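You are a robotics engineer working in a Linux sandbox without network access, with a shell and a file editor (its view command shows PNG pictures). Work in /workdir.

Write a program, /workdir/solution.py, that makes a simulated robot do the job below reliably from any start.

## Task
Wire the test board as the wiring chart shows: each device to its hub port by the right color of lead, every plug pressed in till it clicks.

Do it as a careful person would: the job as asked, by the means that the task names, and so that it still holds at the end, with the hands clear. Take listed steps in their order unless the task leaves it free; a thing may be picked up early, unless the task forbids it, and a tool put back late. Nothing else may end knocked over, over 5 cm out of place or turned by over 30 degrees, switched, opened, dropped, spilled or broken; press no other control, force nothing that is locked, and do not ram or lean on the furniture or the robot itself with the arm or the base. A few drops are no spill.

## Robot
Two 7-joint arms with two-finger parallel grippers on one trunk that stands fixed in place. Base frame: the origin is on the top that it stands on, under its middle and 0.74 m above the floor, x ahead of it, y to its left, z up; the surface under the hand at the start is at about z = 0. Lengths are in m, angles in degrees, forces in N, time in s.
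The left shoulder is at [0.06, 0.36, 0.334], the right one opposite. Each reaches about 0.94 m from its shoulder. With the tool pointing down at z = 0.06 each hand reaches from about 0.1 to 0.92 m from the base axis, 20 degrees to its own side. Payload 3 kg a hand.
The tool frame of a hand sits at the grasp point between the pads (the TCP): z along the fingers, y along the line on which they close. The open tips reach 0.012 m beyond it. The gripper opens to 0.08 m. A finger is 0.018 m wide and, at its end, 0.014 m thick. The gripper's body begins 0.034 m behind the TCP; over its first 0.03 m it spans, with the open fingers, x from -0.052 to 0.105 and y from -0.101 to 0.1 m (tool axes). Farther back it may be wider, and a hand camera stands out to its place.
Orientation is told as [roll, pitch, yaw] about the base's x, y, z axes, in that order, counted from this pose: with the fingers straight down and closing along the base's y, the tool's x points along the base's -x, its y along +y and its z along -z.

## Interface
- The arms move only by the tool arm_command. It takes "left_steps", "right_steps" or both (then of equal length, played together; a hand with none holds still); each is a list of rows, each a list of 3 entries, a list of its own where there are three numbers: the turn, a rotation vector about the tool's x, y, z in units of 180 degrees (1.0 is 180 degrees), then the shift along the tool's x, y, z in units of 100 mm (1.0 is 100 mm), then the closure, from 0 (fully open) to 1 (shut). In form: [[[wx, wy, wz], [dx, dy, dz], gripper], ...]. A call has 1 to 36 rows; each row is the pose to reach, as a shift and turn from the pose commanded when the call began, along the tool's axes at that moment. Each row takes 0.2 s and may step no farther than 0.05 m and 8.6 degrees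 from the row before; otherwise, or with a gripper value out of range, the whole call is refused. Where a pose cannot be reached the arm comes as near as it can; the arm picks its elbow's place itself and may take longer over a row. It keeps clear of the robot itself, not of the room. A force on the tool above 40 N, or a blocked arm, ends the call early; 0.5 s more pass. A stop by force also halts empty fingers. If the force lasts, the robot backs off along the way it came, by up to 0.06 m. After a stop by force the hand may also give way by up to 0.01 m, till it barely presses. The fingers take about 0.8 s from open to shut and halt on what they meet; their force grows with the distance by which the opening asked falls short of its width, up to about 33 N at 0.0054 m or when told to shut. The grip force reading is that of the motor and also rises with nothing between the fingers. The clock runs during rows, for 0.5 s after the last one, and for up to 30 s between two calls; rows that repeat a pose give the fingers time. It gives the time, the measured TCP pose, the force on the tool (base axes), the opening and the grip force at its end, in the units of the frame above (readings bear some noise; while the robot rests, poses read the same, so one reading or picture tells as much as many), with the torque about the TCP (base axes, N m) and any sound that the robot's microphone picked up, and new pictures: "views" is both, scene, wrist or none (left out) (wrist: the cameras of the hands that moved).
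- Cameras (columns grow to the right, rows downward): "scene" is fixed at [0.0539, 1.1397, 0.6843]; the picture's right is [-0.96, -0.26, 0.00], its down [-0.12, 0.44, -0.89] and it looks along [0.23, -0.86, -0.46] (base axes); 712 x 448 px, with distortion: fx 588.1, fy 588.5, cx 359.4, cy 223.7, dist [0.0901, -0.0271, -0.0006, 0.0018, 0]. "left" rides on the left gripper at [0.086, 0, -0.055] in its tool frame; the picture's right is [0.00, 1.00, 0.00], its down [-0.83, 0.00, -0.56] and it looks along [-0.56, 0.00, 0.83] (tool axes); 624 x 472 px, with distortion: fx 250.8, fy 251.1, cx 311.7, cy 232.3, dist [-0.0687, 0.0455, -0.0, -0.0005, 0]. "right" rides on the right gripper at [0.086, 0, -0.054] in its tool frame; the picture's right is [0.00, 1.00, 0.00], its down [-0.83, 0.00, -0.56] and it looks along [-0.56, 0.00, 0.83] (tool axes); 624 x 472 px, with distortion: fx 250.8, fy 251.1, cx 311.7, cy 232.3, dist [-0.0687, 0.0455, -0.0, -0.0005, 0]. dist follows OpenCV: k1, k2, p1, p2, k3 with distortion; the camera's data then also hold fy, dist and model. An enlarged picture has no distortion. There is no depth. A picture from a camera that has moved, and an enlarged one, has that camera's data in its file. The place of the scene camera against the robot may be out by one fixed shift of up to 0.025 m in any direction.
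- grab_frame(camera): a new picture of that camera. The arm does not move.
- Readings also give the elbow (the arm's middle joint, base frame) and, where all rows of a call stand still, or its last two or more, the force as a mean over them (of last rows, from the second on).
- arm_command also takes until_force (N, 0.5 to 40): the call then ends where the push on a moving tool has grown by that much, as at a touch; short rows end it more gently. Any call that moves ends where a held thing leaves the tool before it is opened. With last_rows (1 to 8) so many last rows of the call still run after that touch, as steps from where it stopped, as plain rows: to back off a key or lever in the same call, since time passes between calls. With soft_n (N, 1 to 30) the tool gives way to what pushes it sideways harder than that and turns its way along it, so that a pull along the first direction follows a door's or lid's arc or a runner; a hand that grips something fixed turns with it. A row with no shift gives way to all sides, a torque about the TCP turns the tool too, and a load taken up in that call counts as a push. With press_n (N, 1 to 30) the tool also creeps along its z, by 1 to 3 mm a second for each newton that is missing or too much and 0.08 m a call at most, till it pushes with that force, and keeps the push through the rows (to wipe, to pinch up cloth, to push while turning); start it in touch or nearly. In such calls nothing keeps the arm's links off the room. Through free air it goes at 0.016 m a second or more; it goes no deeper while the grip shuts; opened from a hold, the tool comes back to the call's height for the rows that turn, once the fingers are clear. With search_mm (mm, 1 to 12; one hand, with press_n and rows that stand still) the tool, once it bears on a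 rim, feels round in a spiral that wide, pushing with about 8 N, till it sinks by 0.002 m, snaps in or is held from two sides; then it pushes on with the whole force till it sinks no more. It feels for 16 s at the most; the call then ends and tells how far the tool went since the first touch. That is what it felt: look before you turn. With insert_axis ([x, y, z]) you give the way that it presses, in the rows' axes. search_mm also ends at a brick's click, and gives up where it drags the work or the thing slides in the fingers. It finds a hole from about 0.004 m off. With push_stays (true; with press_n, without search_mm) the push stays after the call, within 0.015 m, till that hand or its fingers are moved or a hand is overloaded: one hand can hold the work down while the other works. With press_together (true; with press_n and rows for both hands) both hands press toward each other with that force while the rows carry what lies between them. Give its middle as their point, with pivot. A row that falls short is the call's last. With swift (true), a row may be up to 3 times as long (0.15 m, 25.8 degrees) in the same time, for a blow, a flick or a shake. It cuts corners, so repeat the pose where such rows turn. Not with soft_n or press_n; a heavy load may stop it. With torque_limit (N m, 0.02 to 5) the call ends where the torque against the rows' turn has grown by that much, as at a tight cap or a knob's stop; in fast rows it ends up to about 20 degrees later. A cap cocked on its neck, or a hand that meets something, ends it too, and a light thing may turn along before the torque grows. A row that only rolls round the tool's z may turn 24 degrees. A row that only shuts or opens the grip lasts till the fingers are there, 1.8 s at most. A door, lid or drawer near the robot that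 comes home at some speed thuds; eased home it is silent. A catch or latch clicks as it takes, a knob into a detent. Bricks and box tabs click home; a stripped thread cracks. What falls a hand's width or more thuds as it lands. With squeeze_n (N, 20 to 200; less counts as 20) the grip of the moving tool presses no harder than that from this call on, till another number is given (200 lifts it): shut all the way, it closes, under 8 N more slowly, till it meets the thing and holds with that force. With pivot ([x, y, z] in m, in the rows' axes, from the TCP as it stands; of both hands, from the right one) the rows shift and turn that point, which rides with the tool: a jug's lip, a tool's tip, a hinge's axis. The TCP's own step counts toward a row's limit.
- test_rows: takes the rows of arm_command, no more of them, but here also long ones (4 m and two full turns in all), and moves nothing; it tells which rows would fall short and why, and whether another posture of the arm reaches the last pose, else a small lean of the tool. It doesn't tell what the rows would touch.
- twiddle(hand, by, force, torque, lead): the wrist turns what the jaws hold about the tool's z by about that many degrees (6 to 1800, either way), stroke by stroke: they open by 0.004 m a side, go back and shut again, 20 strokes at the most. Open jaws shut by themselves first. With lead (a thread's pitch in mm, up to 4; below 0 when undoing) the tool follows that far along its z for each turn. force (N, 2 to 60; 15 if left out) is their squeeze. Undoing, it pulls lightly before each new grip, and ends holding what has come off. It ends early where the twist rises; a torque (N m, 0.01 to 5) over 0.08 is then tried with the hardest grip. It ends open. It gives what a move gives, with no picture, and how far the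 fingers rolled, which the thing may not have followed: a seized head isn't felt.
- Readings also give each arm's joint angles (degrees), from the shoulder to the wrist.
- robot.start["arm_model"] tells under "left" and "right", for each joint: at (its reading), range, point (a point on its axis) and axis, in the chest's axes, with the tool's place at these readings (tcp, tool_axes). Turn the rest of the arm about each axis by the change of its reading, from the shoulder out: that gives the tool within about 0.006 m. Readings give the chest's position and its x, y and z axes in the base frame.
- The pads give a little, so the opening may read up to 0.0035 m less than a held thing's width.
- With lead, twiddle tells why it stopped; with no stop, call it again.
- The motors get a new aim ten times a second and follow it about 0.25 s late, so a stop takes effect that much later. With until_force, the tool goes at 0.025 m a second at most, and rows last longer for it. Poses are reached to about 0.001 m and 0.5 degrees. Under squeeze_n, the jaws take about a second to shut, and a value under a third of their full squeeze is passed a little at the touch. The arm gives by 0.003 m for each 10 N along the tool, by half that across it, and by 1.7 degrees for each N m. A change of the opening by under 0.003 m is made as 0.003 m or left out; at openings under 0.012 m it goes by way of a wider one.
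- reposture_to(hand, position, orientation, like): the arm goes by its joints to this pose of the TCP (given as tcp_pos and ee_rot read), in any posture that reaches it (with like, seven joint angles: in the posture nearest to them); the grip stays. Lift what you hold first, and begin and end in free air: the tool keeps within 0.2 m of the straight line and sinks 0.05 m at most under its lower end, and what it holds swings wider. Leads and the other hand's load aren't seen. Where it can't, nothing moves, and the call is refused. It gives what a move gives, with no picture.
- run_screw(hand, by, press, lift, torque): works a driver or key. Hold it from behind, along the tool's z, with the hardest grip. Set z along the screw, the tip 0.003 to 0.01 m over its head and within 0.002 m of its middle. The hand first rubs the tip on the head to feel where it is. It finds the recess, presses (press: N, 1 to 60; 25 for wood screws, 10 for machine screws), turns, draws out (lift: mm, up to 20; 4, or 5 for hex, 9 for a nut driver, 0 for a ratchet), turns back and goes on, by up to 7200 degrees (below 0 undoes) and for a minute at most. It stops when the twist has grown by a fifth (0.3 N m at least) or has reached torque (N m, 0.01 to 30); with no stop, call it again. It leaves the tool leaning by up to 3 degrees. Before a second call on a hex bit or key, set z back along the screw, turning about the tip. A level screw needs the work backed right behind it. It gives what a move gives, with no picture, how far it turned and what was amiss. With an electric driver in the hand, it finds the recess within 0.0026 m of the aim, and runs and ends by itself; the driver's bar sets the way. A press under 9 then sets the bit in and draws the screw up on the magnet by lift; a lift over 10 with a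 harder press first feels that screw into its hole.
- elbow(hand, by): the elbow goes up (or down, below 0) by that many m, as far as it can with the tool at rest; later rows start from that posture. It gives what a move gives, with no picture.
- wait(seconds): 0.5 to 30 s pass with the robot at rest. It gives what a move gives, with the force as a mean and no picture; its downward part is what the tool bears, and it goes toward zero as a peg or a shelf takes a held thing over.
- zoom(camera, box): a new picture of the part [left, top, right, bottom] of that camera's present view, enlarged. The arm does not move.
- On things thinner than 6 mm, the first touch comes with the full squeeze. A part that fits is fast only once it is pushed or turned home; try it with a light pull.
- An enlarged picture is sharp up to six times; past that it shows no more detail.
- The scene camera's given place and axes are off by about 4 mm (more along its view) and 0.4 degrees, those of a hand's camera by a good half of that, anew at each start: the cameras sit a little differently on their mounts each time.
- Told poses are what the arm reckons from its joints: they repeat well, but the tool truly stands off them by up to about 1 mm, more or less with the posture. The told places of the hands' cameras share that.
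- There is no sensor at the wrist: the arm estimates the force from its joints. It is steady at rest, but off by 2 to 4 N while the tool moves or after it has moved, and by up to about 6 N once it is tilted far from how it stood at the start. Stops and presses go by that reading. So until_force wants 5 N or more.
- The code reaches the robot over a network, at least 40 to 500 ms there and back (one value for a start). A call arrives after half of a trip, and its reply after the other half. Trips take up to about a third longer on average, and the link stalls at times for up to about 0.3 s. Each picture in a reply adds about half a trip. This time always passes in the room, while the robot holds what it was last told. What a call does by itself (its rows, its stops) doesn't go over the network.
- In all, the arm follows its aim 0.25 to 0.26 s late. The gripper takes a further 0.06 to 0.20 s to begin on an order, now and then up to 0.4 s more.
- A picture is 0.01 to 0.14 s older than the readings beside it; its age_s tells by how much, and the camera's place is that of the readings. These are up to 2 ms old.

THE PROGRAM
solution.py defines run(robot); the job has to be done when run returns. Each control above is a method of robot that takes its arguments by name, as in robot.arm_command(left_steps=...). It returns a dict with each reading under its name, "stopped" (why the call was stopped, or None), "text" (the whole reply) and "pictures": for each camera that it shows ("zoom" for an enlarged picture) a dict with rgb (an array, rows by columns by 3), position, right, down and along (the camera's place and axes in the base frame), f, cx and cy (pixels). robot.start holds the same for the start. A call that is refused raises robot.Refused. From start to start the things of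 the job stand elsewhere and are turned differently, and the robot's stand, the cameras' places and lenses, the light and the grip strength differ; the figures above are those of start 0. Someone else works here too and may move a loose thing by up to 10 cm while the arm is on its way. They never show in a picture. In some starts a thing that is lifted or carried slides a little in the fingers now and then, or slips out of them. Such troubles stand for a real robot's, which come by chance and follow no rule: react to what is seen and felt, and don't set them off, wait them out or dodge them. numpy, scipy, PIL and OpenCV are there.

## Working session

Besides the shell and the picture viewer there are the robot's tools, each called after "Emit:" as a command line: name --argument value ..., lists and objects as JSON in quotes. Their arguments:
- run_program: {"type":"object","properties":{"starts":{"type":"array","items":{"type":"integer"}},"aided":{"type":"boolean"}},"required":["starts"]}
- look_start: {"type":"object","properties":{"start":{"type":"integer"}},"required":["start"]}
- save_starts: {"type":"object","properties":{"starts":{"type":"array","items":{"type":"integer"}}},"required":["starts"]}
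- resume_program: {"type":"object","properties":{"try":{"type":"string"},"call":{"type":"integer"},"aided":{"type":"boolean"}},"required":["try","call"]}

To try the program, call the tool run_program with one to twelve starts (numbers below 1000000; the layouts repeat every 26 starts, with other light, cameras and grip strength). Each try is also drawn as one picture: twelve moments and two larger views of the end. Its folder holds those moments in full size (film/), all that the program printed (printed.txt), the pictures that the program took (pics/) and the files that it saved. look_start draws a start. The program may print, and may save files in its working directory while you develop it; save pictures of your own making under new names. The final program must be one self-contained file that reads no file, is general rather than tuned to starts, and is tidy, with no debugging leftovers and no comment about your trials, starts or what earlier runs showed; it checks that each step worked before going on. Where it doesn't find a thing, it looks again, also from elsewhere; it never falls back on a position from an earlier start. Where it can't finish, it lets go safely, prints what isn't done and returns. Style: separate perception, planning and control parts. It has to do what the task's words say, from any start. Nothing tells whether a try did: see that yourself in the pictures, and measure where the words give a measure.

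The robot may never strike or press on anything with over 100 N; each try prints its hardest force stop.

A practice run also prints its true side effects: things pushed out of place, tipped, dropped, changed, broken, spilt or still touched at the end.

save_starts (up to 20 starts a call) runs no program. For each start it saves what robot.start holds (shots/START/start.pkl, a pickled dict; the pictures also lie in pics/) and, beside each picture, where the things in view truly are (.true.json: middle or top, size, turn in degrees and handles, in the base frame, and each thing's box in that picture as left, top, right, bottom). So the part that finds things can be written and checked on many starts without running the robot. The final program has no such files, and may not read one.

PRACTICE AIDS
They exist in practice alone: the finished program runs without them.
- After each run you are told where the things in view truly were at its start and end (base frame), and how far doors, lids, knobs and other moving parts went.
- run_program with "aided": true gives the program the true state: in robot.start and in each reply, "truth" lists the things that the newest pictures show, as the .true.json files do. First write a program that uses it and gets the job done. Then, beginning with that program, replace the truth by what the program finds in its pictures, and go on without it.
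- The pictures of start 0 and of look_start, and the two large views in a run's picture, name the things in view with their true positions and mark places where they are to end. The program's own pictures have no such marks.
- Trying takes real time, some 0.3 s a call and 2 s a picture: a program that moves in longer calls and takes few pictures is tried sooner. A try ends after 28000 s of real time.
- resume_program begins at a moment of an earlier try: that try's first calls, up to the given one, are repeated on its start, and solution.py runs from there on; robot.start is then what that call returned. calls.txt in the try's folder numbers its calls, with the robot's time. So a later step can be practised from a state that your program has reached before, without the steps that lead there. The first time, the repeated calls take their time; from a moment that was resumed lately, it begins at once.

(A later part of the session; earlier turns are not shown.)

```bash
cd /workdir && sed -n 1901,2290p solution.py
```

```text
        hand, colour, seat = grasp.hand, self.wire.colour, self.seat(grasp.hand, hole)
        pose = pose_for(UPRIGHT, seat, grasp.pose[:3, 0])
        self.bench.attempts.append(grasp)
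        self.park(OTHER[hand])
        self.rig.set_fingers(hand, NARROW)
        self.travel(hand, grasp.ready)
        self.move_straight(hand, backed_off(pose, HOLE_STANDOFF), until_force=9)
        self.move_straight(hand, pose, stride=0.005, until_force=9)
        self.grip(hand, seat, BODY_GRIP)
        self.move_straight(hand, backed_off(pose, HOLE_STANDOFF), 0.02, stride=0.005)
        del self.bench.seated[hole]
        self.bench.forget(colour)
        self.rig.pops = max(self.rig.pops - 1, 0)
        self.measure_held(hand, trusted=True)

    def lift(self, hand):
        """Raise a lead that has no end in a socket till it hangs free."""
        load, pose = self.load(hand), self.rig.pose(hand)
        if load.hanging and load.hanging_nut(pose)[2] < 0.07:
            lifts = self.planner.lifts(hand, self.rig.joints(hand), load)
            if not lifts:
                raise Trouble(f"there is no room to lift the {self.wire.colour} lead")
            self.travel(hand, lifts[0].joints, Load(load.plug))

    def hand_over(self, giver):
        """Pass a plug to the other hand: from a grip on its nut to one from behind, or the other way round."""
        taker, by_nut = OTHER[giver], is_held_by_nut(self.held[giver])
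        self.escort = None
        self.rig.set_fingers(taker, WIDE)
        self.park(taker)
        self.lift(giver)
        if by_nut:
            pairs = self.planner.handovers(giver, self.rig.joints(giver), self.load(giver))
        else:
            pairs = self.planner.hand_backs(giver, self.rig.joints(taker), self.load(giver))
        if not pairs:
            raise Trouble(f"the hands cannot meet with the {self.wire.colour} plug")
        giving, taking = pairs[0]
        self.travel(giver, giving.joints)
        self.travel(taker, taking.ready)
        self.measure_held(giver, self.look(taker))
        is_ready, pose_to_take = (is_held_by_nut, taking_pose) if by_nut else (has_free_nut, nut_pose)
        plug = self.held[giver].placed(self.rig.pose(giver))
        pose = pose_to_take(plug, self.rig.pose(giver))
        if not is_ready(self.held[giver]) or angle_between(pose[:3, 2], taking.pose[:3, 2]) > 15:
            raise Trouble(f"the {self.wire.colour} plug has slid in the {giver} hand")
        self.move_straight(taker, backed_off(pose, 0.045))
        self.move_straight(taker, pose, stride=0.01, until_force=10)
        self.grip(taker, plug, BODY_GRIP if by_nut else NUT_GRIP)
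        self.let_go(giver, WIDE, 0.08)
        self.measure_held(taker, self.look(giver))

    def watch_hanging(self, hand, pose, calming, doubt=0.025):
        """Where a plug hangs, from looks at it till it has all but ceased to swing; None if it is not seen."""
        plugs = []
        self.rig.wait(calming)
        for count, pause in enumerate((0.5, 0.9, 0.6, 1.2, 0.75, 1.05, 0.5, 0.9, 0.6, 1.2)):
            plug = find_hanging_plug(self.look(hand, pause), self.wire.colour, pose[:3, 3], pose[:3, 2], doubt)
            self.check_grips()
            if plug is not None:
                plugs = plugs[-2:] + [plug]
            if count == 3 and not plugs:
                return None
            if len(plugs) == 3 and np.ptp([seen.middle @ pose[:3, :3] for seen in plugs], axis=0) @ [0, 0.6, 1] < 0.011:
                break
        return Plug(np.mean([seen.tip for seen in plugs], axis=0), unit(sum(seen.axis for seen in plugs)))

    def present(self, escort):
        """Let a lead hang before the catching hand, and tell where its lower plug is.

        A kink in the cable may hold that plug tilted.  The lead is then turned till it leans sideways,
        so that the closing fingers set it straight.
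        """
        hand, holder, pose = escort.catching.hand, escort.end.hand, escort.catching.pose
        twirls, sightings = {**self.planner.twirls(escort), 0: escort.path[0]}, {}
        for yaw in (yaw for yaw in (0, 50, -50, 100, -100) if yaw in twirls and len(sightings) < 2):
            self.travel(holder, twirls[yaw])
            plug = self.watch_hanging(hand, pose, 12)
            if plug is not None and yaw == 0 and angle_between(plug.axis, -UP) < 12:
                return plug
            if plug is not None:
                sightings[yaw] = plug
        if not sightings:
            return None
        yaw = sideways_twirl(sightings, twirls, pose)
        self.travel(holder, twirls[yaw])
        return self.watch_hanging(hand, pose, 12)

    def catch(self, escort):
        """Hold the lead out, and take its hanging plug by the nut with the other hand."""
        hand, holder, pose = escort.catching.hand, escort.end.hand, escort.catching.pose
        self.rig.set_fingers(hand, OPEN)
        self.park(hand)
        self.lift(holder)
        self.travel(holder, escort.path[0])
        self.travel(hand, escort.catching.ready)
        self.escort = escort
        for doubt in (None, 0.025, 0.004):
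            plug = self.present(escort) if doubt is None else self.watch_hanging(hand, pose, 8, doubt)
            if plug is None:
                raise Trouble(f"the hanging {self.wire.colour} plug is not to be seen")
            pose = pose_of(pose[:3, :3], plug.at(NUT_GRIP) + 0.001 * pose[:3, 2])
            self.move_straight(hand, pose, stride=0.015)
            self.rig.set_fingers(hand, 0.0)
            if abs(self.rig.gap(hand) - 2 * PLUG_RADIUS) < 0.002:
                self.held[hand] = between_pads(plug.seen_from(backed_off(pose, 0.003)), NUT_GRIP)
                return
            self.rig.set_fingers(hand, OPEN)
            self.move_straight(hand, pose @ WATCHING)
        raise Trouble(f"the {hand} hand cannot catch the hanging {self.wire.colour} plug")

    def swap(self, escort):
        """Leave a hanging lead to the other hand, which takes it by the nut of its lower plug."""
        hand, away = escort.end.hand, unit(flat(escort.end.pose[:3, 3] - escort.catching.pose[:3, 3]))
        self.catch(escort)
        self.follow(hand, [*escort.path[1:], escort.end.joints])
        self.held.pop(hand)
        self.rig.set_fingers(hand, OPEN)
        self.move_straight(hand, shifted(self.rig.pose(hand), 0.05 * (UP + away)))

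    def lay_down(self, hand):
        """Put what a hand holds on a free part of the bench, the hanging end first."""
        self.park(OTHER[hand])
        self.lift(hand)
        load = self.load(hand)
        above, laying = self.planner.laying(hand, load)
        if laying is None:
            raise Trouble(f"there is no room to lay the {self.wire.colour} plug down")
        self.bench.attempts.append(laying)
        self.travel(hand, above)
        self.travel(hand, laying.ready, replace(load, hanging=False))
        self.move_straight(hand, laying.pose, 0.02, stride=0.01, until_force=9)
        self.let_go(hand, OPEN, 0.03)
        self.bench.attempts.pop()
        self.move_straight(hand, self.planner.arms[hand].tool(laying.ready), 0.02)

    def drag(self, pinching, end):
        """Draw a lead by its cable into the open, where its plugs can be picked up."""
        hand, colour, spot = pinching.hand, self.wire.colour, place(pinching.pose, 0.012 * UP)
        self.wire.drags += 1
        self.bench.attempts.append(pinching)
        self.park(OTHER[hand])
        self.rig.set_fingers(hand, NARROW)
        self.travel(hand, pinching.ready)
        note_leads(self.bench, self.look(hand), spot, 0.16)
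        offsets = flat(self.bench.cables[colour] - spot)
        offsets = offsets[np.linalg.norm(offsets, axis=1) < 0.014]
        if len(offsets) < 3:
            raise Trouble(f"the {colour} cable is no longer where it was")
        pose = shifted(pinching.pose, offsets.mean(axis=0))
        self.bench.loose[colour] = []
        self.move_straight(hand, shifted(pose, DRAG_HEIGHT * UP))
        self.move_straight(hand, pose, stride=0.0015, until_force=6)
        self.rig.set_fingers(hand, 0.0)
        if self.rig.gap(hand) < 0.001:
            raise Trouble(f"the {hand} hand missed the {colour} cable")
        self.move_straight(hand, shifted(pose, DRAG_HEIGHT * UP), 0.02)
        self.move_straight(hand, end, 0.02, stride=0.012)
        self.let_go(hand, NARROW, PICK_STANDOFF)

    def aim(self, hand, hole, side):
        """Bring the pin right over the hole.  Returns the tool's pose for the seated plug, and a picture."""
        seat = self.seat(hand, hole)
        for _ in range(3):
            before = self.held[hand]
            self.move_straight(hand, shifted(pose_for(before, seat, side), (PIN_LENGTH + 0.022) * UP), until_force=15)
            picture = self.measure_held(hand, trusted=True)
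            if not is_held_upright(self.held[hand]):
                raise Trouble(f"the {self.wire.colour} plug has slid in the {hand} hand")
            if np.linalg.norm(self.held[hand].tip - before.tip) < 0.004:
                break
        return pose_for(self.held[hand], seat, side), picture

    def clear_hole(self, hand, seat, cable):
        """Push a cable off a socket with the pin of the held plug."""
        sweep = self.planner.sweep(hand, self.rig.joints(hand), seat, self.held[hand], cable)
        if sweep is None:
            return
        start, end = (shifted(seat, shift + PIN_LENGTH * UP) for shift in sweep)
        self.move_straight(hand, shifted(start, 0.022 * UP))
        self.rig.line(hand, shifted(start, -0.003 * UP), stride=0.003, until_force=5)
        level = np.clip(self.rig.pose(hand)[2, 3] - start[2, 3], -0.0005, 0.001) + 0.0012
        self.rig.line(hand, shifted(start, level * UP))
        self.rig.line(hand, shifted(end, level * UP), stride=0.003, until_force=10)
        self.move_straight(hand, shifted(seat, (PIN_LENGTH + 0.005) * UP))

    def press_in(self, hand, seat):
        """Feel for the hole and press the plug home.  Tells whether it clicked."""
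        def offset():
            return self.rig.pose(hand)[:3, 3] - seat[:3, 3]

        self.move_straight(hand, shifted(seat, (PIN_LENGTH + 0.005) * UP), until_force=15)
        self.rig.line(hand, shifted(seat, -0.002 * UP), stride=0.003, until_force=6)
        if not self.rig.heard_click() and offset()[2] > 0.008:
            self.rig.stay(hand, 3, press_n=15, search_mm=5, insert_axis=(-seat[2, :3]).tolist())
        if self.rig.heard_click() or offset()[2] > 0.008:
            return self.rig.heard_click()
        # A pin that found the hole from far off leans between the pads: going back sets it upright.
        side = unit(flat(seat[:3, 0]))
        back = (np.clip(offset() @ side, -0.001, 0.001) - offset() @ side) * side
        pressing = back - np.outer(np.linspace(0, offset()[2] + 0.006, 5), UP)
        rocking = np.outer([0.003, 0.003, -0.003, -0.003, 0.0], side) - 0.0015 * UP
        for shifts in (pressing, rocking, rocking):
            self.rig.push(hand, shifts)
            if self.rig.heard_click() or self.rig.state["stopped"]:
                return self.rig.heard_click()
        self.rig.twist(hand, 20, press_n=26)  # this works a cable out from under the nut
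        return self.rig.heard_click()

    def insert(self, insertion, hole):
        hand = insertion.hand
        self.bench.attempts.append(insertion)
        for margin in (0.003, 0.014, 0.014):
            seat, picture = self.aim(hand, hole, insertion.pose[:3, 0])
            plug = self.held[hand].placed(self.rig.pose(hand))
            cable = cable_at_hole(picture, self.bench, hole, self.wire.colour, plug)
            if np.sum(np.linalg.norm(cable, axis=1) < PLUG_RADIUS + margin) > 5:
                self.clear_hole(hand, seat, cable)
            if self.press_in(hand, seat):
                self.bench.seated[hole] = self.wire.colour
                self.let_go(hand, NARROW, 0.1)
                return
            self.move_straight(hand, shifted(self.rig.pose(hand), HOLE_STANDOFF * UP), 0.02)
        raise Trouble(f"the {self.wire.colour} plug does not click in")

    def plug_in(self, hand, hole, plan):
        """Put an upright plug into its hole, by an escort or by a plain insertion."""
        if isinstance(plan, Escort):
            self.catch(plan)
            self.follow(hand, plan.path[1:])
            self.insert(plan.end, hole)
        else:
            self.park(OTHER[hand])
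            self.travel(hand, plan.ready)
            self.insert(plan, hole)

    # ---- the whole job ---------------------------------------------------------------

    def wiring(self, hand, wire, held=UPRIGHT):
        return self.planner.wiring(hand, self.open_holes(wire), self.seated_hole(wire), held)

    def picks(self, wire):
        """The ways to pick a loose plug up: what it costs to get the lead wired from there, and the arguments."""
        wiring = {hand: self.wiring(hand, wire)[0] for hand in HANDS}
        onward = {hand: min(wiring[OTHER[hand]], SWAP_COST + wiring[hand]) for hand in HANDS}
        for hand, plug, any_way in product(HANDS, self.bench.loose[wire.colour], (False, True)):
            cost = SWAP_COST + onward[OTHER[hand]] if any_way else onward[hand]
            if (hole := self.seated_hole(wire)) is not None:  # a cable that has to turn back may snag on a finger
                cost += 10 * (angle_between(plug.axis, flat(self.bench.board.holes[hole] - plug.middle)) < 70)
            if cost < np.inf:
                for grasp in self.planner.grasps(hand, plug, any_way)[:1]:
                    yield cost + grasp.cost, (grasp, plug, any_way)

    def unpluggings(self, wire, hole):
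        """The same for taking a lead up by its seated plug."""
        toward = next((plug.middle for plug in self.bench.loose[wire.colour]), None)
        for hand in HANDS:
            cost = UNPLUG_COST + self.planner.wiring(hand, self.bench.board.holes_of(wire))[0]
            if cost < np.inf:
                for grasp in self.planner.insertions(hand, hole, toward, standoff=PICK_STANDOFF)[:1]:
                    yield cost + grasp.cost, (grasp, hole)

    def ways_to_fetch(self, wire):
        """The ways to get hold of a lead, or to make that easier: cost, action and arguments."""
        ways = [(cost, self.pick, arguments) for cost, arguments in self.picks(wire)]
        hole, dragging = self.seated_hole(wire), DRAG_COST + 3 * wire.drags
        if hole is not None:
            ways += [(cost, self.unplug, arguments) for cost, arguments in self.unpluggings(wire, hole)]
        elif wire.drags < MOST_DRAGS and all(way[0] > dragging for way in ways):
            ways += [(dragging, self.drag, arguments) for arguments in self.planner.drags(wire.colour)[:1]]
        return ways

    def urgency(self, wire, reaches):
        """What speaks for doing a wire before the others, whose leads would be fetched by these reaches."""
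        bench, is_begun = self.bench, self.seated_hole(wire) is not None
        on_board = any(bench.height_under(plug.middle) > 0.02 for plug in bench.loose[wire.colour])
        arch = bench.arch(bench.board.holes_of(wire))
        hindrance = sum(hooking_cost(reach.pose, arch) for colour, reach in reaches.items() if colour != wire.colour)
        return 20 * is_begun + 10 * on_board - 2 * bench.holes_at_risk(wire, self.wires_to_do()) - 1.5 * hindrance

    def fetch(self):
        """Get hold of the lead that is best to go on with."""
        self.wire, options = None, []
        lost = [wire.colour for wire in self.wires_to_do() if self.missing(wire.colour)]
        if lost:
            self.find_leads(lost)
        for wire in self.wires_to_do():
            options += [(wire, *way) for way in sorted(self.ways_to_fetch(wire), key=lambda way: way[0])[:1]]
        if not options:
            raise Trouble("no plug can be picked up")
        reaches = {wire.colour: arguments[0] for wire, _, _, arguments in options}
        self.wire, _, action, arguments = min(options, key=lambda option: option[1] - self.urgency(option[0], reaches))
        action(*arguments)

    def advance(self):
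        """Take the next step, going by what the hands hold."""
        if not self.held:
            return self.fetch()
        (hand, held), = self.held.items()
        if self.failures < 2 and is_held_upright(held):
            _, hole, plan = self.wiring(hand, self.wire, held)
            if plan is not None:
                return self.plug_in(hand, hole, plan)
        if self.failures < 2 and is_held_by_nut(held):
            cost = self.wiring(OTHER[hand], self.wire)[0]
            if cost < np.inf and cost <= SWAP_COST + self.wiring(hand, self.wire)[0]:
                return self.hand_over(hand)
        if self.failures < 3 and self.load(hand).hanging and (escort := self.planner.swap(hand, held)):
            return self.swap(escort)
        if self.failures < 4 and has_free_nut(held):
            return self.hand_over(hand)
        return self.lay_down(hand)

    def retrace(self, hand):
        """Go back up the way of an escort, so that the lead is straight before its lower plug is let go."""
        if self.escort is not None and self.escort.end.hand == hand:
            heights = self.planner.arms[hand].tool(self.escort.path)[:, 2, 3]
            self.follow(hand, self.escort.path[heights > self.rig.pose(hand)[2, 3]][::-1])

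    def recover(self):
        """After a step that went wrong, get the hands clear, with one of them at most holding a plug."""
        self.held = {hand: plug for hand, plug in self.held.items() if self.rig.holds(hand)}
        for hand in self.held:
            pose = self.rig.pose(hand)
            if pose[2, 3] < 0.1:
                self.rig.line(hand, shifted(pose, (0.13 - pose[2, 3]) * UP))
        if len(self.held) == 2:
            holder, catcher = self.held
            with suppress(Trouble):
                self.retrace(holder)
            self.held.pop(catcher, None)
        for hand in HANDS:
            if hand not in self.held:
                if self.rig.closure[hand] == 1:
                    self.rig.set_fingers(hand, NARROW if self.rig.pose(hand)[2, 3] < 0.1 else WIDE)
                pose = self.planner.retreat(hand, self.rig.joints(hand), self.rig.joints(OTHER[hand]))
                if pose is not None:
                    self.rig.line(hand, pose)

    def clear_hands(self):
        """Put down what is held, and take both hands out of the way as far as that goes."""
        for hand in list(self.held):
            with suppress(*SETBACKS):
                self.lay_down(hand)
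        self.held, self.failures = {}, 0
        with suppress(*SETBACKS):
            self.recover()
        for hand in sorted(HANDS, key=lambda hand: -self.rig.pose(hand)[2, 3]):
            with suppress(*SETBACKS):
                self.park(hand)

    def try_step(self):
        try:
            self.advance()
            self.failures = 0
        except SETBACKS as trouble:
            print("Setback:", trouble)
            self.failures += 1
            with suppress(*SETBACKS):
                self.recover()
        for wire in self.wires_at_issue():
            wire.effort += 1 + self.failures
            if self.failures:
                self.bench.loose[wire.colour] = []
        if self.wire is not None and self.wire.effort >= MOST_EFFORT:
            self.clear_hands()

    def wire_up(self):
        while self.wires_to_do():
            self.try_step()
            if not self.held and (self.rig.pops or not self.wires_to_do()):
                self.inspect()

    def report(self):
        if not self.wires:
            print("Not done: none of the leads is wired.")
        for wire in self.wires:
            verdict = "Not done" if self.open_holes(wire) else "Done"
            print(f"{verdict}: {wire.colour} lead from device {wire.device + 1} to port {wire.port + 1}.")


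def run(robot):
    job = Job(robot)
    try:
        job.survey()
        job.wire_up()
    except SETBACKS as trouble:
        print("Stopped:", trouble)
    job.clear_hands()
    job.report()
```

Emit:
run_program --starts '[9014,9015,9016,9017,9018,9019,9020,9021,9022,9023,9024,9025]' --aided false

```text
start 9014: the program ran to its end; ended at 1272 s after 633 calls; force stops 0; side effects: none; picture: runs/044_start9014/film.png
truly, at the start (base frame, m): red lead middle [0.368, 0.259, 0.004]; red plug middle [0.33, 0.167, 0.008], turned 172.0 degrees; red plug middle [0.379, 0.16, 0.008], turned 172.0 degrees; yellow lead middle [0.252, -0.471, 0.004]; yellow plug middle [0.265, -0.372, 0.008], turned -22.0 degrees; yellow plug middle [0.311, -0.39, 0.008], turned 158.0 degrees; blue lead middle [0.397, -0.464, 0.004]; blue plug middle [0.413, -0.366, 0.008], turned 155.0 degrees; blue plug middle [0.459, -0.386, 0.008], turned -24.0 degrees; green lead middle [0.195, 0.254, 0.004]; green plug middle [0.129, 0.179, 0.008], turned 153.0 degrees; green plug middle [0.173, 0.156, 0.008], turned -27.0 degrees; purple lead middle [0.445, 0.306, 0.004]; purple plug middle [0.427, 0.208, 0.008], turned 4.0 degrees; purple plug middle [0.477, 0.211, 0.008], turned -176.0 degrees; wiring chart middle [0.627, -0.102, 0.133], turned -92.0 degrees
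truly, at the end (base frame, m): red lead middle [0.316, -0.012, 0.089]; red plug middle [0.261, -0.052, 0.051], turned -56.0 degrees; red plug middle [0.331, 0.059, 0.05], turned 180.0 degrees; yellow lead middle [0.276, -0.073, 0.074]; yellow plug middle [0.26, -0.116, 0.05], turned 152.0 degrees; yellow plug middle [0.332, -0.02, 0.05], turned 33.0 degrees; blue lead middle [0.318, -0.04, 0.071]; blue plug middle [0.261, -0.02, 0.05], turned -152.0 degrees; blue plug middle [0.332, -0.1, 0.05], turned -30.0 degrees; green lead middle [0.335, -0.168, 0.068]; green plug middle [0.26, -0.18, 0.05], turned 5.0 degrees; green plug middle [0.333, -0.18, 0.051], turned -47.0 degrees; purple lead middle [0.319, -0.202, 0.075]; purple plug middle [0.332, -0.26, 0.05], turned 122.0 degrees; purple plug middle [0.26, -0.149, 0.05], turned -59.0 degrees
Setback: the red plug is not where the right hand can pick it up
Done: red lead from device 1 to port 2.
Done: yellow lead from device 2 to port 4.
Done: green lead from device 4 to port 6.
Done: blue lead from device 3 to port 1.
Done: purple lead from device 5 to port 5.

start 9015: the program ran to its end; ended at 1108 s after 565 calls; force stops 0; side effects: none; picture: runs/044_start9015/film.png
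truly, at the start (base frame, m): red lead middle [0.354, 0.387, 0.004]; red plug middle [0.344, 0.288, 0.008], turned -172.0 degrees; red plug middle [0.393, 0.295, 0.008], turned -171.0 degrees; yellow lead middle [0.292, -0.368, 0.004]; yellow plug middle [0.222, -0.298, 0.008], turned 31.0 degrees; yellow plug middle [0.264, -0.272, 0.008], turned -149.0 degrees; blue lead middle [0.447, -0.371, 0.004]; blue plug middle [0.374, -0.302, 0.008], turned -149.0 degrees; blue plug middle [0.417, -0.275, 0.008], turned 33.0 degrees; green lead middle [0.236, 0.351, 0.004]; green plug middle [0.243, 0.252, 0.008], turned -162.0 degrees; green plug middle [0.29, 0.267, 0.008], turned 19.0 degrees; purple lead middle [0.499, 0.348, 0.004]; purple plug middle [0.451, 0.26, 0.008], turned -14.0 degrees; purple plug middle [0.5, 0.248, 0.008], turned 166.0 degrees; wiring chart middle [0.595, -0.037, 0.133], turned -101.0 degrees
truly, at the end (base frame, m): red lead middle [0.279, 0.144, 0.085]; red plug middle [0.26, 0.049, 0.05], turned 77.0 degrees; red plug middle [0.333, 0.16, 0.05], turned 17.0 degrees; yellow lead middle [0.306, 0.045, 0.073]; yellow plug middle [0.261, -0.015, 0.05], turned -152.0 degrees; yellow plug middle [0.332, 0.081, 0.05], turned -147.0 degrees; blue lead middle [0.313, 0.074, 0.081]; blue plug middle [0.26, 0.08, 0.05], turned -119.0 degrees; blue plug middle [0.332, 0.001, 0.05], turned -43.0 degrees; green lead middle [0.305, -0.07, 0.064]; green plug middle [0.332, -0.08, 0.05], turned -163.0 degrees; green plug middle [0.26, -0.08, 0.05], turned -61.0 degrees; purple lead middle [0.288, -0.115, 0.075]; purple plug middle [0.26, -0.048, 0.05], turned -73.0 degrees; purple plug middle [0.332, -0.161, 0.05], turned 99.0 degrees
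Done: red lead from device 1 to port 2.
Done: yellow lead from device 2 to port 4.
Done: green lead from device 4 to port 6.
Done: blue lead from device 3 to port 1.
Done: purple lead from device 5 to port 5.

start 9016: the program ran to its end; ended at 1039 s after 589 calls; force stops 0; side effects: none; picture: runs/044_start9016/film.png
truly, at the start (base frame, m): red lead middle [0.462, 0.311, 0.004]; red plug middle [0.437, 0.214, 0.008], turned 180.0 degrees; red plug middle [0.487, 0.214, 0.008], turned 180.0 degrees; yellow lead middle [0.207, -0.293, 0.004]; yellow plug middle [0.184, -0.196, 0.008], turned -1.0 degrees; yellow plug middle [0.234, -0.197, 0.008], turned 179.0 degrees; blue lead middle [0.434, -0.315, 0.004]; blue plug middle [0.385, -0.228, 0.008], turned -166.0 degrees; blue plug middle [0.433, -0.215, 0.008], turned 15.0 degrees; green lead middle [0.315, 0.407, 0.004]; green plug middle [0.243, 0.338, 0.008], turned 148.0 degrees; green plug middle [0.286, 0.312, 0.008], turned -31.0 degrees; purple lead middle [0.621, 0.344, 0.004]; purple plug middle [0.57, 0.258, 0.008], turned -16.0 degrees; purple plug middle [0.618, 0.244, 0.008], turned 164.0 degrees; wiring chart middle [0.593, -0.062, 0.133], turned -84.0 degrees
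truly, at the end (base frame, m): red lead middle [0.294, 0.173, 0.068]; red plug middle [0.26, 0.099, 0.05], turned 75.0 degrees; red plug middle [0.333, 0.21, 0.05], turned 16.0 degrees; yellow lead middle [0.3, 0.096, 0.07]; yellow plug middle [0.26, 0.035, 0.05], turned -135.0 degrees; yellow plug middle [0.333, 0.13, 0.051], turned -135.0 degrees; blue lead middle [0.317, 0.116, 0.077]; blue plug middle [0.261, 0.13, 0.05], turned -149.0 degrees; blue plug middle [0.332, 0.051, 0.05], turned -31.0 degrees; green lead middle [0.306, -0.018, 0.071]; green plug middle [0.332, -0.03, 0.05], turned -165.0 degrees; green plug middle [0.26, -0.031, 0.051], turned -40.0 degrees; purple lead middle [0.276, -0.092, 0.077]; purple plug middle [0.332, -0.111, 0.05], turned -28.0 degrees; purple plug middle [0.26, 0.001, 0.05], turned -52.0 degrees
Done: red lead from device 1 to port 2.
Done: yellow lead from device 2 to port 4.
Done: green lead from device 4 to port 6.
Done: blue lead from device 3 to port 1.
Done: purple lead from device 5 to port 5.

start 9017: the program ran to its end; ended at 1097 s after 589 calls; force stops 0; side effects: none; picture: runs/044_start9017/film.png
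truly, at the start (base frame, m): red lead middle [0.295, 0.37, 0.004]; red plug middle [0.326, 0.274, 0.008], turned -148.0 degrees; red plug middle [0.368, 0.301, 0.008], turned -148.0 degrees; yellow lead middle [0.257, -0.37, 0.004]; yellow plug middle [0.259, -0.27, 0.008], turned -16.0 degrees; yellow plug middle [0.307, -0.283, 0.008], turned 164.0 degrees; blue lead middle [0.365, -0.373, 0.004]; blue plug middle [0.351, -0.275, 0.008], turned 173.0 degrees; blue plug middle [0.401, -0.28, 0.008], turned -6.0 degrees; green lead middle [0.197, 0.352, 0.004]; green plug middle [0.171, 0.256, 0.008], turned 179.0 degrees; green plug middle [0.221, 0.255, 0.008], turned 0.0 degrees; purple lead middle [0.605, 0.28, 0.004]; purple plug middle [0.56, 0.19, 0.008], turned -12.0 degrees; purple plug middle [0.609, 0.18, 0.008], turned 168.0 degrees; wiring chart middle [0.592, -0.116, 0.133], turned -93.0 degrees
truly, at the end (base frame, m): red lead middle [0.294, 0.113, 0.062]; red plug middle [0.261, 0.049, 0.05], turned 70.0 degrees; red plug middle [0.333, 0.16, 0.05], turned 32.0 degrees; yellow lead middle [0.289, 0.049, 0.082]; yellow plug middle [0.259, -0.015, 0.05], turned -137.0 degrees; yellow plug middle [0.333, 0.08, 0.05], turned -164.0 degrees; blue lead middle [0.312, 0.022, 0.074]; blue plug middle [0.332, 0.0, 0.05], turned -62.0 degrees; blue plug middle [0.26, 0.08, 0.05], turned -122.0 degrees; green lead middle [0.31, -0.073, 0.071]; green plug middle [0.332, -0.08, 0.05], turned -165.0 degrees; green plug middle [0.261, -0.08, 0.05], turned -60.0 degrees; purple lead middle [0.308, -0.094, 0.086]; purple plug middle [0.333, -0.16, 0.05], turned -34.0 degrees; purple plug middle [0.26, -0.049, 0.051], turned -74.0 degrees
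Done: red lead from device 1 to port 2.
Done: yellow lead from device 2 to port 4.
Done: green lead from device 4 to port 6.
Done: blue lead from device 3 to port 1.
Done: purple lead from device 5 to port 5.

start 9018: the program ran to its end; ended at 1038 s after 578 calls; force stops 0; side effects: none; picture: runs/044_start9018/film.png
truly, at the start (base frame, m): red lead middle [0.351, 0.39, 0.004]; red plug middle [0.336, 0.291, 0.008], turned -175.0 degrees; red plug middle [0.386, 0.296, 0.008], turned -175.0 degrees; blue lead middle [0.402, -0.38, 0.004]; blue plug middle [0.391, -0.28, 0.008], turned 171.0 degrees; blue plug middle [0.441, -0.287, 0.008], turned -8.0 degrees; green lead middle [0.223, 0.346, 0.004]; green plug middle [0.153, 0.275, 0.008], turned 150.0 degrees; green plug middle [0.196, 0.25, 0.008], turned -30.0 degrees; purple lead middle [0.476, 0.365, 0.004]; purple plug middle [0.427, 0.278, 0.008], turned -15.0 degrees; purple plug middle [0.475, 0.265, 0.008], turned 165.0 degrees; parts carton middle [0.687, 0.55, 0.032], turned -85.0 degrees; parts bin middle [0.675, 0.55, 0.038], turned -87.0 degrees; wiring chart middle [0.616, 0.126, 0.133], turned -94.0 degrees
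truly, at the end (base frame, m): red lead middle [0.28, 0.142, 0.071]; red plug middle [0.261, 0.049, 0.05], turned 63.0 degrees; red plug middle [0.333, 0.161, 0.05], turned 14.0 degrees; yellow lead middle [0.3, 0.047, 0.068]; yellow plug middle [0.261, -0.015, 0.05], turned -166.0 degrees; yellow plug middle [0.333, 0.08, 0.051], turned -149.0 degrees; blue lead middle [0.313, 0.073, 0.081]; blue plug middle [0.26, 0.08, 0.05], turned -120.0 degrees; blue plug middle [0.332, 0.0, 0.05], turned -33.0 degrees; green lead middle [0.3, -0.067, 0.068]; green plug middle [0.332, -0.08, 0.05], turned -160.0 degrees; green plug middle [0.26, -0.081, 0.051], turned -71.0 degrees; purple lead middle [0.276, -0.139, 0.064]; purple plug middle [0.332, -0.16, 0.05], turned -27.0 degrees; purple plug middle [0.26, -0.049, 0.05], turned -72.0 degrees
Done: red lead from device 1 to port 2.
Done: yellow lead from device 2 to port 4.
Done: green lead from device 4 to port 6.
Done: blue lead from device 3 to port 1.
Done: purple lead from device 5 to port 5.

start 9019: the program ran to its end; ended at 1033 s after 585 calls; force stops 0; side effects: none; picture: runs/044_start9019/film.png
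truly, at the start (base frame, m): red lead middle [0.328, 0.32, 0.004]; red plug middle [0.314, 0.221, 0.008], turned -174.0 degrees; red plug middle [0.363, 0.226, 0.008], turned -174.0 degrees; yellow lead middle [0.198, -0.461, 0.004]; yellow plug middle [0.172, -0.365, 0.008], turned 1.0 degrees; yellow plug middle [0.222, -0.364, 0.008], turned -179.0 degrees; blue lead middle [0.451, -0.463, 0.004]; blue plug middle [0.452, -0.363, 0.008], turned 164.0 degrees; blue plug middle [0.501, -0.376, 0.008], turned -15.0 degrees; green plug middle [0.176, 0.092, 0.008], turned 36.0 degrees; purple lead middle [0.446, 0.278, 0.004]; purple plug middle [0.471, 0.18, 0.008], turned 29.0 degrees; purple plug middle [0.515, 0.205, 0.008], turned -151.0 degrees; wiring chart middle [0.57, -0.096, 0.133], turned -80.0 degrees; parts carton middle [0.687, 0.45, 0.032], turned -85.0 degrees; parts bin middle [0.675, 0.45, 0.038], turned -87.0 degrees
truly, at the end (base frame, m): red lead middle [0.284, 0.004, 0.072]; red plug middle [0.332, 0.06, 0.05], turned -110.0 degrees; red plug middle [0.26, -0.053, 0.05], turned -50.0 degrees; yellow lead middle [0.316, -0.091, 0.093]; yellow plug middle [0.332, -0.02, 0.05], turned 28.0 degrees; yellow plug middle [0.26, -0.117, 0.05], turned 118.0 degrees; blue lead middle [0.323, -0.061, 0.068]; blue plug middle [0.261, -0.02, 0.05], turned 157.0 degrees; blue plug middle [0.333, -0.1, 0.05], turned -11.0 degrees; green lead middle [0.336, -0.167, 0.068]; green plug middle [0.26, -0.18, 0.05], turned 16.0 degrees; green plug middle [0.333, -0.18, 0.05], turned -32.0 degrees; purple lead middle [0.316, -0.205, 0.077]; purple plug middle [0.331, -0.261, 0.05], turned 121.0 degrees; purple plug middle [0.261, -0.149, 0.05], turned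 -90.0 degrees
Done: red lead from device 1 to port 2.
Done: yellow lead from device 2 to port 4.
Done: green lead from device 4 to port 6.
Done: blue lead from device 3 to port 1.
Done: purple lead from device 5 to port 5.

start 9020: the program ran to its end; ended at 1209 s after 576 calls; force stops 0; side effects: none; picture: runs/044_start9020/film.png
truly, at the start (base frame, m): red lead middle [0.362, 0.275, 0.004]; red plug middle [0.347, 0.176, 0.008], turned -175.0 degrees; red plug middle [0.396, 0.181, 0.008], turned -175.0 degrees; yellow lead middle [0.229, -0.486, 0.004]; yellow plug middle [0.163, -0.411, 0.008], turned 27.0 degrees; yellow plug middle [0.208, -0.388, 0.008], turned -154.0 degrees; blue lead middle [0.379, -0.482, 0.004]; blue plug middle [0.386, -0.383, 0.008], turned 160.0 degrees; blue plug middle [0.433, -0.398, 0.008], turned -18.0 degrees; green lead middle [0.25, 0.239, 0.004]; green plug middle [0.171, 0.178, 0.008], turned 142.0 degrees; green plug middle [0.211, 0.148, 0.008], turned -37.0 degrees; purple lead middle [0.491, 0.261, 0.004]; purple plug middle [0.464, 0.165, 0.008], turned -1.0 degrees; purple plug middle [0.514, 0.163, 0.008], turned 179.0 degrees; wiring chart middle [0.612, -0.174, 0.133], turned -84.0 degrees
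truly, at the end (base frame, m): red lead middle [0.283, 0.01, 0.074]; red plug middle [0.332, 0.06, 0.05], turned -150.0 degrees; red plug middle [0.26, -0.053, 0.05], turned -44.0 degrees; yellow lead middle [0.302, -0.071, 0.092]; yellow plug middle [0.259, -0.117, 0.05], turned 126.0 degrees; yellow plug middle [0.331, -0.02, 0.05], turned 60.0 degrees; blue lead middle [0.288, -0.07, 0.064]; blue plug middle [0.332, -0.1, 0.05], turned -30.0 degrees; blue plug middle [0.261, -0.02, 0.05], turned 155.0 degrees; green lead middle [0.293, -0.211, 0.066]; green plug middle [0.26, -0.18, 0.05], turned -28.0 degrees; green plug middle [0.331, -0.18, 0.05], turned 164.0 degrees; purple lead middle [0.284, -0.217, 0.074]; purple plug middle [0.26, -0.148, 0.051], turned -77.0 degrees; purple plug middle [0.332, -0.26, 0.05], turned 106.0 degrees
Done: red lead from device 1 to port 2.
Done: yellow lead from device 2 to port 4.
Done: green lead from device 4 to port 6.
Done: blue lead from device 3 to port 1.
Done: purple lead from device 5 to port 5.

start 9021: the program ran to its end; ended at 1117 s after 628 calls; force stops 0; side effects: none; picture: runs/044_start9021/film.png
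truly, at the start (base frame, m): red lead middle [0.367, 0.25, 0.004]; red plug middle [0.324, 0.16, 0.008], turned 169.0 degrees; red plug middle [0.373, 0.15, 0.008], turned 169.0 degrees; yellow lead middle [0.335, -0.494, 0.004]; yellow plug middle [0.265, -0.423, 0.008], turned 30.0 degrees; yellow plug middle [0.309, -0.398, 0.008], turned -150.0 degrees; blue lead middle [0.408, -0.47, 0.004]; blue plug middle [0.374, -0.376, 0.008], turned -176.0 degrees; blue plug middle [0.424, -0.371, 0.008], turned 6.0 degrees; purple lead middle [0.5, 0.304, 0.004]; purple plug middle [0.44, 0.224, 0.008], turned -23.0 degrees; purple plug middle [0.486, 0.205, 0.008], turned 157.0 degrees; parts carton middle [0.687, 0.45, 0.032], turned -85.0 degrees; parts bin middle [0.675, 0.45, 0.038], turned -87.0 degrees; parts carton middle [0.687, -0.53, 0.032], turned -90.0 degrees; parts bin middle [0.675, -0.53, 0.038], turned -92.0 degrees
truly, at the end (base frame, m): red lead middle [0.318, -0.018, 0.071]; red plug middle [0.261, -0.052, 0.05], turned -16.0 degrees; red plug middle [0.332, 0.059, 0.05], turned -120.0 degrees; yellow lead middle [0.281, -0.08, 0.105]; yellow plug middle [0.26, -0.117, 0.05], turned 108.0 degrees; yellow plug middle [0.331, -0.021, 0.05], turned 28.0 degrees; blue lead middle [0.275, -0.109, 0.085]; blue plug middle [0.26, -0.021, 0.05], turned 107.0 degrees; blue plug middle [0.332, -0.101, 0.05], turned 132.0 degrees; green lead middle [0.302, -0.171, 0.063]; green plug middle [0.331, -0.18, 0.05], turned -163.0 degrees; green plug middle [0.26, -0.181, 0.05], turned -75.0 degrees; purple lead middle [0.29, -0.21, 0.06]; purple plug middle [0.26, -0.148, 0.05], turned -58.0 degrees; purple plug middle [0.332, -0.261, 0.05], turned 121.0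 degrees
Done: red lead from device 1 to port 2.
Done: yellow lead from device 2 to port 4.
Done: green lead from device 4 to port 6.
Done: blue lead from device 3 to port 1.
Done: purple lead from device 5 to port 5.

start 9022: the program ran to its end; ended at 1079 s after 583 calls; force stops 0; side effects: none; picture: runs/044_start9022/film.png
truly, at the start (base frame, m): red lead middle [0.308, 0.374, 0.005]; red plug middle [0.339, 0.278, 0.007], turned 33.0 degrees; red plug middle [0.381, 0.306, 0.007], turned 31.0 degrees; yellow lead middle [0.288, -0.389, 0.004]; yellow plug middle [0.219, -0.316, 0.008], turned 29.0 degrees; yellow plug middle [0.263, -0.292, 0.008], turned -151.0 degrees; blue lead middle [0.385, -0.355, 0.004]; blue plug middle [0.366, -0.257, 0.008], turned 176.0 degrees; green lead middle [0.283, 0.393, 0.004]; green plug middle [0.238, 0.305, 0.008], turned 168.0 degrees; green plug middle [0.286, 0.293, 0.008], turned -9.0 degrees; purple lead middle [0.455, 0.373, 0.004]; purple plug middle [0.43, 0.276, 0.008], turned 0.0 degrees; purple plug middle [0.48, 0.276, 0.008], turned 180.0 degrees; wiring chart middle [0.625, 0.061, 0.133], turned -96.0 degrees; parts carton middle [0.687, -0.43, 0.032], turned -90.0 degrees
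truly, at the end (base frame, m): red lead middle [0.283, 0.148, 0.088]; red plug middle [0.26, 0.049, 0.05], turned 46.0 degrees; red plug middle [0.332, 0.161, 0.05], turned 25.0 degrees; yellow lead middle [0.297, 0.057, 0.078]; yellow plug middle [0.26, -0.016, 0.05], turned -167.0 degrees; yellow plug middle [0.333, 0.08, 0.051], turned -160.0 degrees; blue lead middle [0.284, 0.035, 0.063]; blue plug middle [0.332, 0.0, 0.05], turned -60.0 degrees; blue plug middle [0.26, 0.079, 0.05], turned -123.0 degrees; green lead middle [0.305, -0.073, 0.063]; green plug middle [0.332, -0.08, 0.05], turned -163.0 degrees; green plug middle [0.26, -0.08, 0.05], turned -59.0 degrees; purple lead middle [0.3, -0.093, 0.08]; purple plug middle [0.332, -0.16, 0.05], turned -33.0 degrees; purple plug middle [0.26, -0.049, 0.05], turned -73.0 degrees
Done: red lead from device 1 to port 2.
Done: yellow lead from device 2 to port 4.
Done: green lead from device 4 to port 6.
Done: blue lead from device 3 to port 1.
Done: purple lead from device 5 to port 5.

start 9023: the program ran to its end; ended at 1046 s after 560 calls; force stops 0; side effects: none; picture: runs/044_start9023/film.png
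truly, at the start (base frame, m): red lead middle [0.352, 0.412, 0.004]; red plug middle [0.344, 0.312, 0.008], turned -171.0 degrees; red plug middle [0.393, 0.321, 0.008], turned -171.0 degrees; yellow lead middle [0.306, -0.358, 0.004]; yellow plug middle [0.278, -0.263, 0.008], turned 2.0 degrees; blue lead middle [0.483, -0.372, 0.004]; blue plug middle [0.464, -0.274, 0.008], turned 26.0 degrees; green lead middle [0.263, 0.338, 0.004]; green plug middle [0.185, 0.276, 0.008], turned 143.0 degrees; green plug middle [0.225, 0.246, 0.008], turned -37.0 degrees; purple lead middle [0.439, 0.397, 0.004]; purple plug middle [0.457, 0.298, 0.008], turned 24.0 degrees; purple plug middle [0.502, 0.319, 0.008], turned -156.0 degrees; wiring chart middle [0.653, 0.041, 0.133], turned -87.0 degrees; parts carton middle [0.687, -0.43, 0.032], turned -90.0 degrees; parts bin middle [0.675, -0.43, 0.038], turned -92.0 degrees
truly, at the end (base frame, m): red lead middle [0.279, 0.143, 0.077]; red plug middle [0.26, 0.049, 0.05], turned 78.0 degrees; red plug middle [0.332, 0.161, 0.05], turned 18.0 degrees; yellow lead middle [0.284, 0.072, 0.073]; yellow plug middle [0.333, 0.08, 0.05], turned -152.0 degrees; yellow plug middle [0.26, -0.016, 0.05], turned -134.0 degrees; blue lead middle [0.317, 0.065, 0.078]; blue plug middle [0.261, 0.08, 0.05], turned -133.0 degrees; blue plug middle [0.332, 0.0, 0.05], turned -33.0 degrees; green lead middle [0.305, -0.071, 0.075]; green plug middle [0.331, -0.079, 0.05], turned -164.0 degrees; green plug middle [0.261, -0.081, 0.051], turned -72.0 degrees; purple lead middle [0.276, -0.138, 0.062]; purple plug middle [0.332, -0.16, 0.051], turned -38.0 degrees; purple plug middle [0.26, -0.048, 0.05], turned -73.0 degrees
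Done: red lead from device 1 to port 2.
Done: yellow lead from device 2 to port 4.
Done: green lead from device 4 to port 6.
Done: blue lead from device 3 to port 1.
Done: purple lead from device 5 to port 5.

start 9024: the program ran to its end; ended at 1246 s after 660 calls; force stops 0; side effects: none; picture: runs/044_start9024/film.png
truly, at the start (base frame, m): red lead middle [0.299, 0.374, 0.004]; red plug middle [0.332, 0.276, 0.008], turned -147.0 degrees; red plug middle [0.37, 0.31, 0.008], turned -152.0 degrees; yellow lead middle [0.255, -0.354, 0.004]; yellow plug middle [0.219, -0.261, 0.008], turned 7.0 degrees; yellow plug middle [0.268, -0.255, 0.008], turned -173.0 degrees; blue lead middle [0.464, -0.342, 0.004]; blue plug middle [0.396, -0.269, 0.008], turned -152.0 degrees; blue plug middle [0.439, -0.245, 0.008], turned 29.0 degrees; green lead middle [0.252, 0.38, 0.005]; green plug middle [0.203, 0.295, 0.007], turned -16.0 degrees; green plug middle [0.241, 0.281, 0.007], turned -17.0 degrees; purple lead middle [0.453, 0.348, 0.004]; purple plug middle [0.421, 0.253, 0.008], turned -4.0 degrees; purple plug middle [0.471, 0.25, 0.008], turned 176.0 degrees; wiring chart middle [0.606, 0.024, 0.133], turned -92.0 degrees
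truly, at the end (base frame, m): red lead middle [0.308, 0.095, 0.083]; red plug middle [0.26, 0.049, 0.05], turned 47.0 degrees; red plug middle [0.332, 0.16, 0.05], turned 26.0 degrees; yellow lead middle [0.299, 0.049, 0.066]; yellow plug middle [0.26, -0.015, 0.05], turned -134.0 degrees; yellow plug middle [0.332, 0.081, 0.05], turned -136.0 degrees; blue lead middle [0.313, 0.072, 0.072]; blue plug middle [0.26, 0.081, 0.05], turned -113.0 degrees; blue plug middle [0.332, 0.0, 0.05], turned -49.0 degrees; green lead middle [0.292, -0.058, 0.067]; green plug middle [0.332, -0.08, 0.05], turned 77.0 degrees; green plug middle [0.26, -0.08, 0.05], turned -119.0 degrees; purple lead middle [0.286, -0.109, 0.064]; purple plug middle [0.332, -0.16, 0.05], turned -17.0 degrees; purple plug middle [0.26, -0.048, 0.051], turned -63.0 degrees
Setback: the green plug does not click in
Done: red lead from device 1 to port 2.
Done: yellow lead from device 2 to port 4.
Done: green lead from device 4 to port 6.
Done: blue lead from device 3 to port 1.
Done: purple lead from device 5 to port 5.

start 9025: the program ran to its end; ended at 1164 s after 603 calls; force stops 0; side effects: none; picture: runs/044_start9025/film.png
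truly, at the start (base frame, m): red lead middle [0.478, 0.196, 0.005]; red plug middle [0.446, 0.104, 0.008], turned -11.0 degrees; red plug middle [0.495, 0.095, 0.008], turned 169.0 degrees; yellow lead middle [0.274, -0.477, 0.004]; yellow plug middle [0.215, -0.397, 0.008], turned 22.0 degrees; yellow plug middle [0.262, -0.378, 0.008], turned -159.0 degrees; blue lead middle [0.463, -0.451, 0.004]; blue plug middle [0.392, -0.38, 0.008], turned -151.0 degrees; blue plug middle [0.436, -0.354, 0.008], turned 31.0 degrees; green lead middle [0.149, 0.145, 0.004]; green plug middle [0.138, 0.046, 0.008], turned -172.0 degrees; green plug middle [0.187, 0.053, 0.008], turned 8.0 degrees; purple lead middle [0.433, 0.283, 0.004]; purple plug middle [0.409, 0.186, 0.008], turned 1.0 degrees; purple plug middle [0.46, 0.187, 0.008], turned -179.0 degrees; wiring chart middle [0.591, -0.218, 0.133], turned -84.0 degrees
truly, at the end (base frame, m): red lead middle [0.296, 0.004, 0.057]; red plug middle [0.332, 0.06, 0.05], turned -105.0 degrees; red plug middle [0.26, -0.052, 0.05], turned -62.0 degrees; yellow lead middle [0.319, -0.09, 0.088]; yellow plug middle [0.332, -0.02, 0.05], turned 30.0 degrees; yellow plug middle [0.26, -0.117, 0.05], turned 123.0 degrees; blue lead middle [0.283, -0.101, 0.068]; blue plug middle [0.26, -0.02, 0.05], turned 124.0 degrees; blue plug middle [0.332, -0.1, 0.05], turned 147.0 degrees; green lead middle [0.306, -0.168, 0.065]; green plug middle [0.332, -0.18, 0.05], turned -161.0 degrees; green plug middle [0.261, -0.181, 0.05], turned -46.0 degrees; purple lead middle [0.315, -0.204, 0.075]; purple plug middle [0.332, -0.26, 0.05], turned 141.0 degrees; purple plug middle [0.259, -0.149, 0.05], turned -63.0 degrees
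Done: red lead from device 1 to port 2.
Done: yellow lead from device 2 to port 4.
Done: green lead from device 4 to port 6.
Done: blue lead from device 3 to port 1.
Done: purple lead from device 5 to port 5.
```

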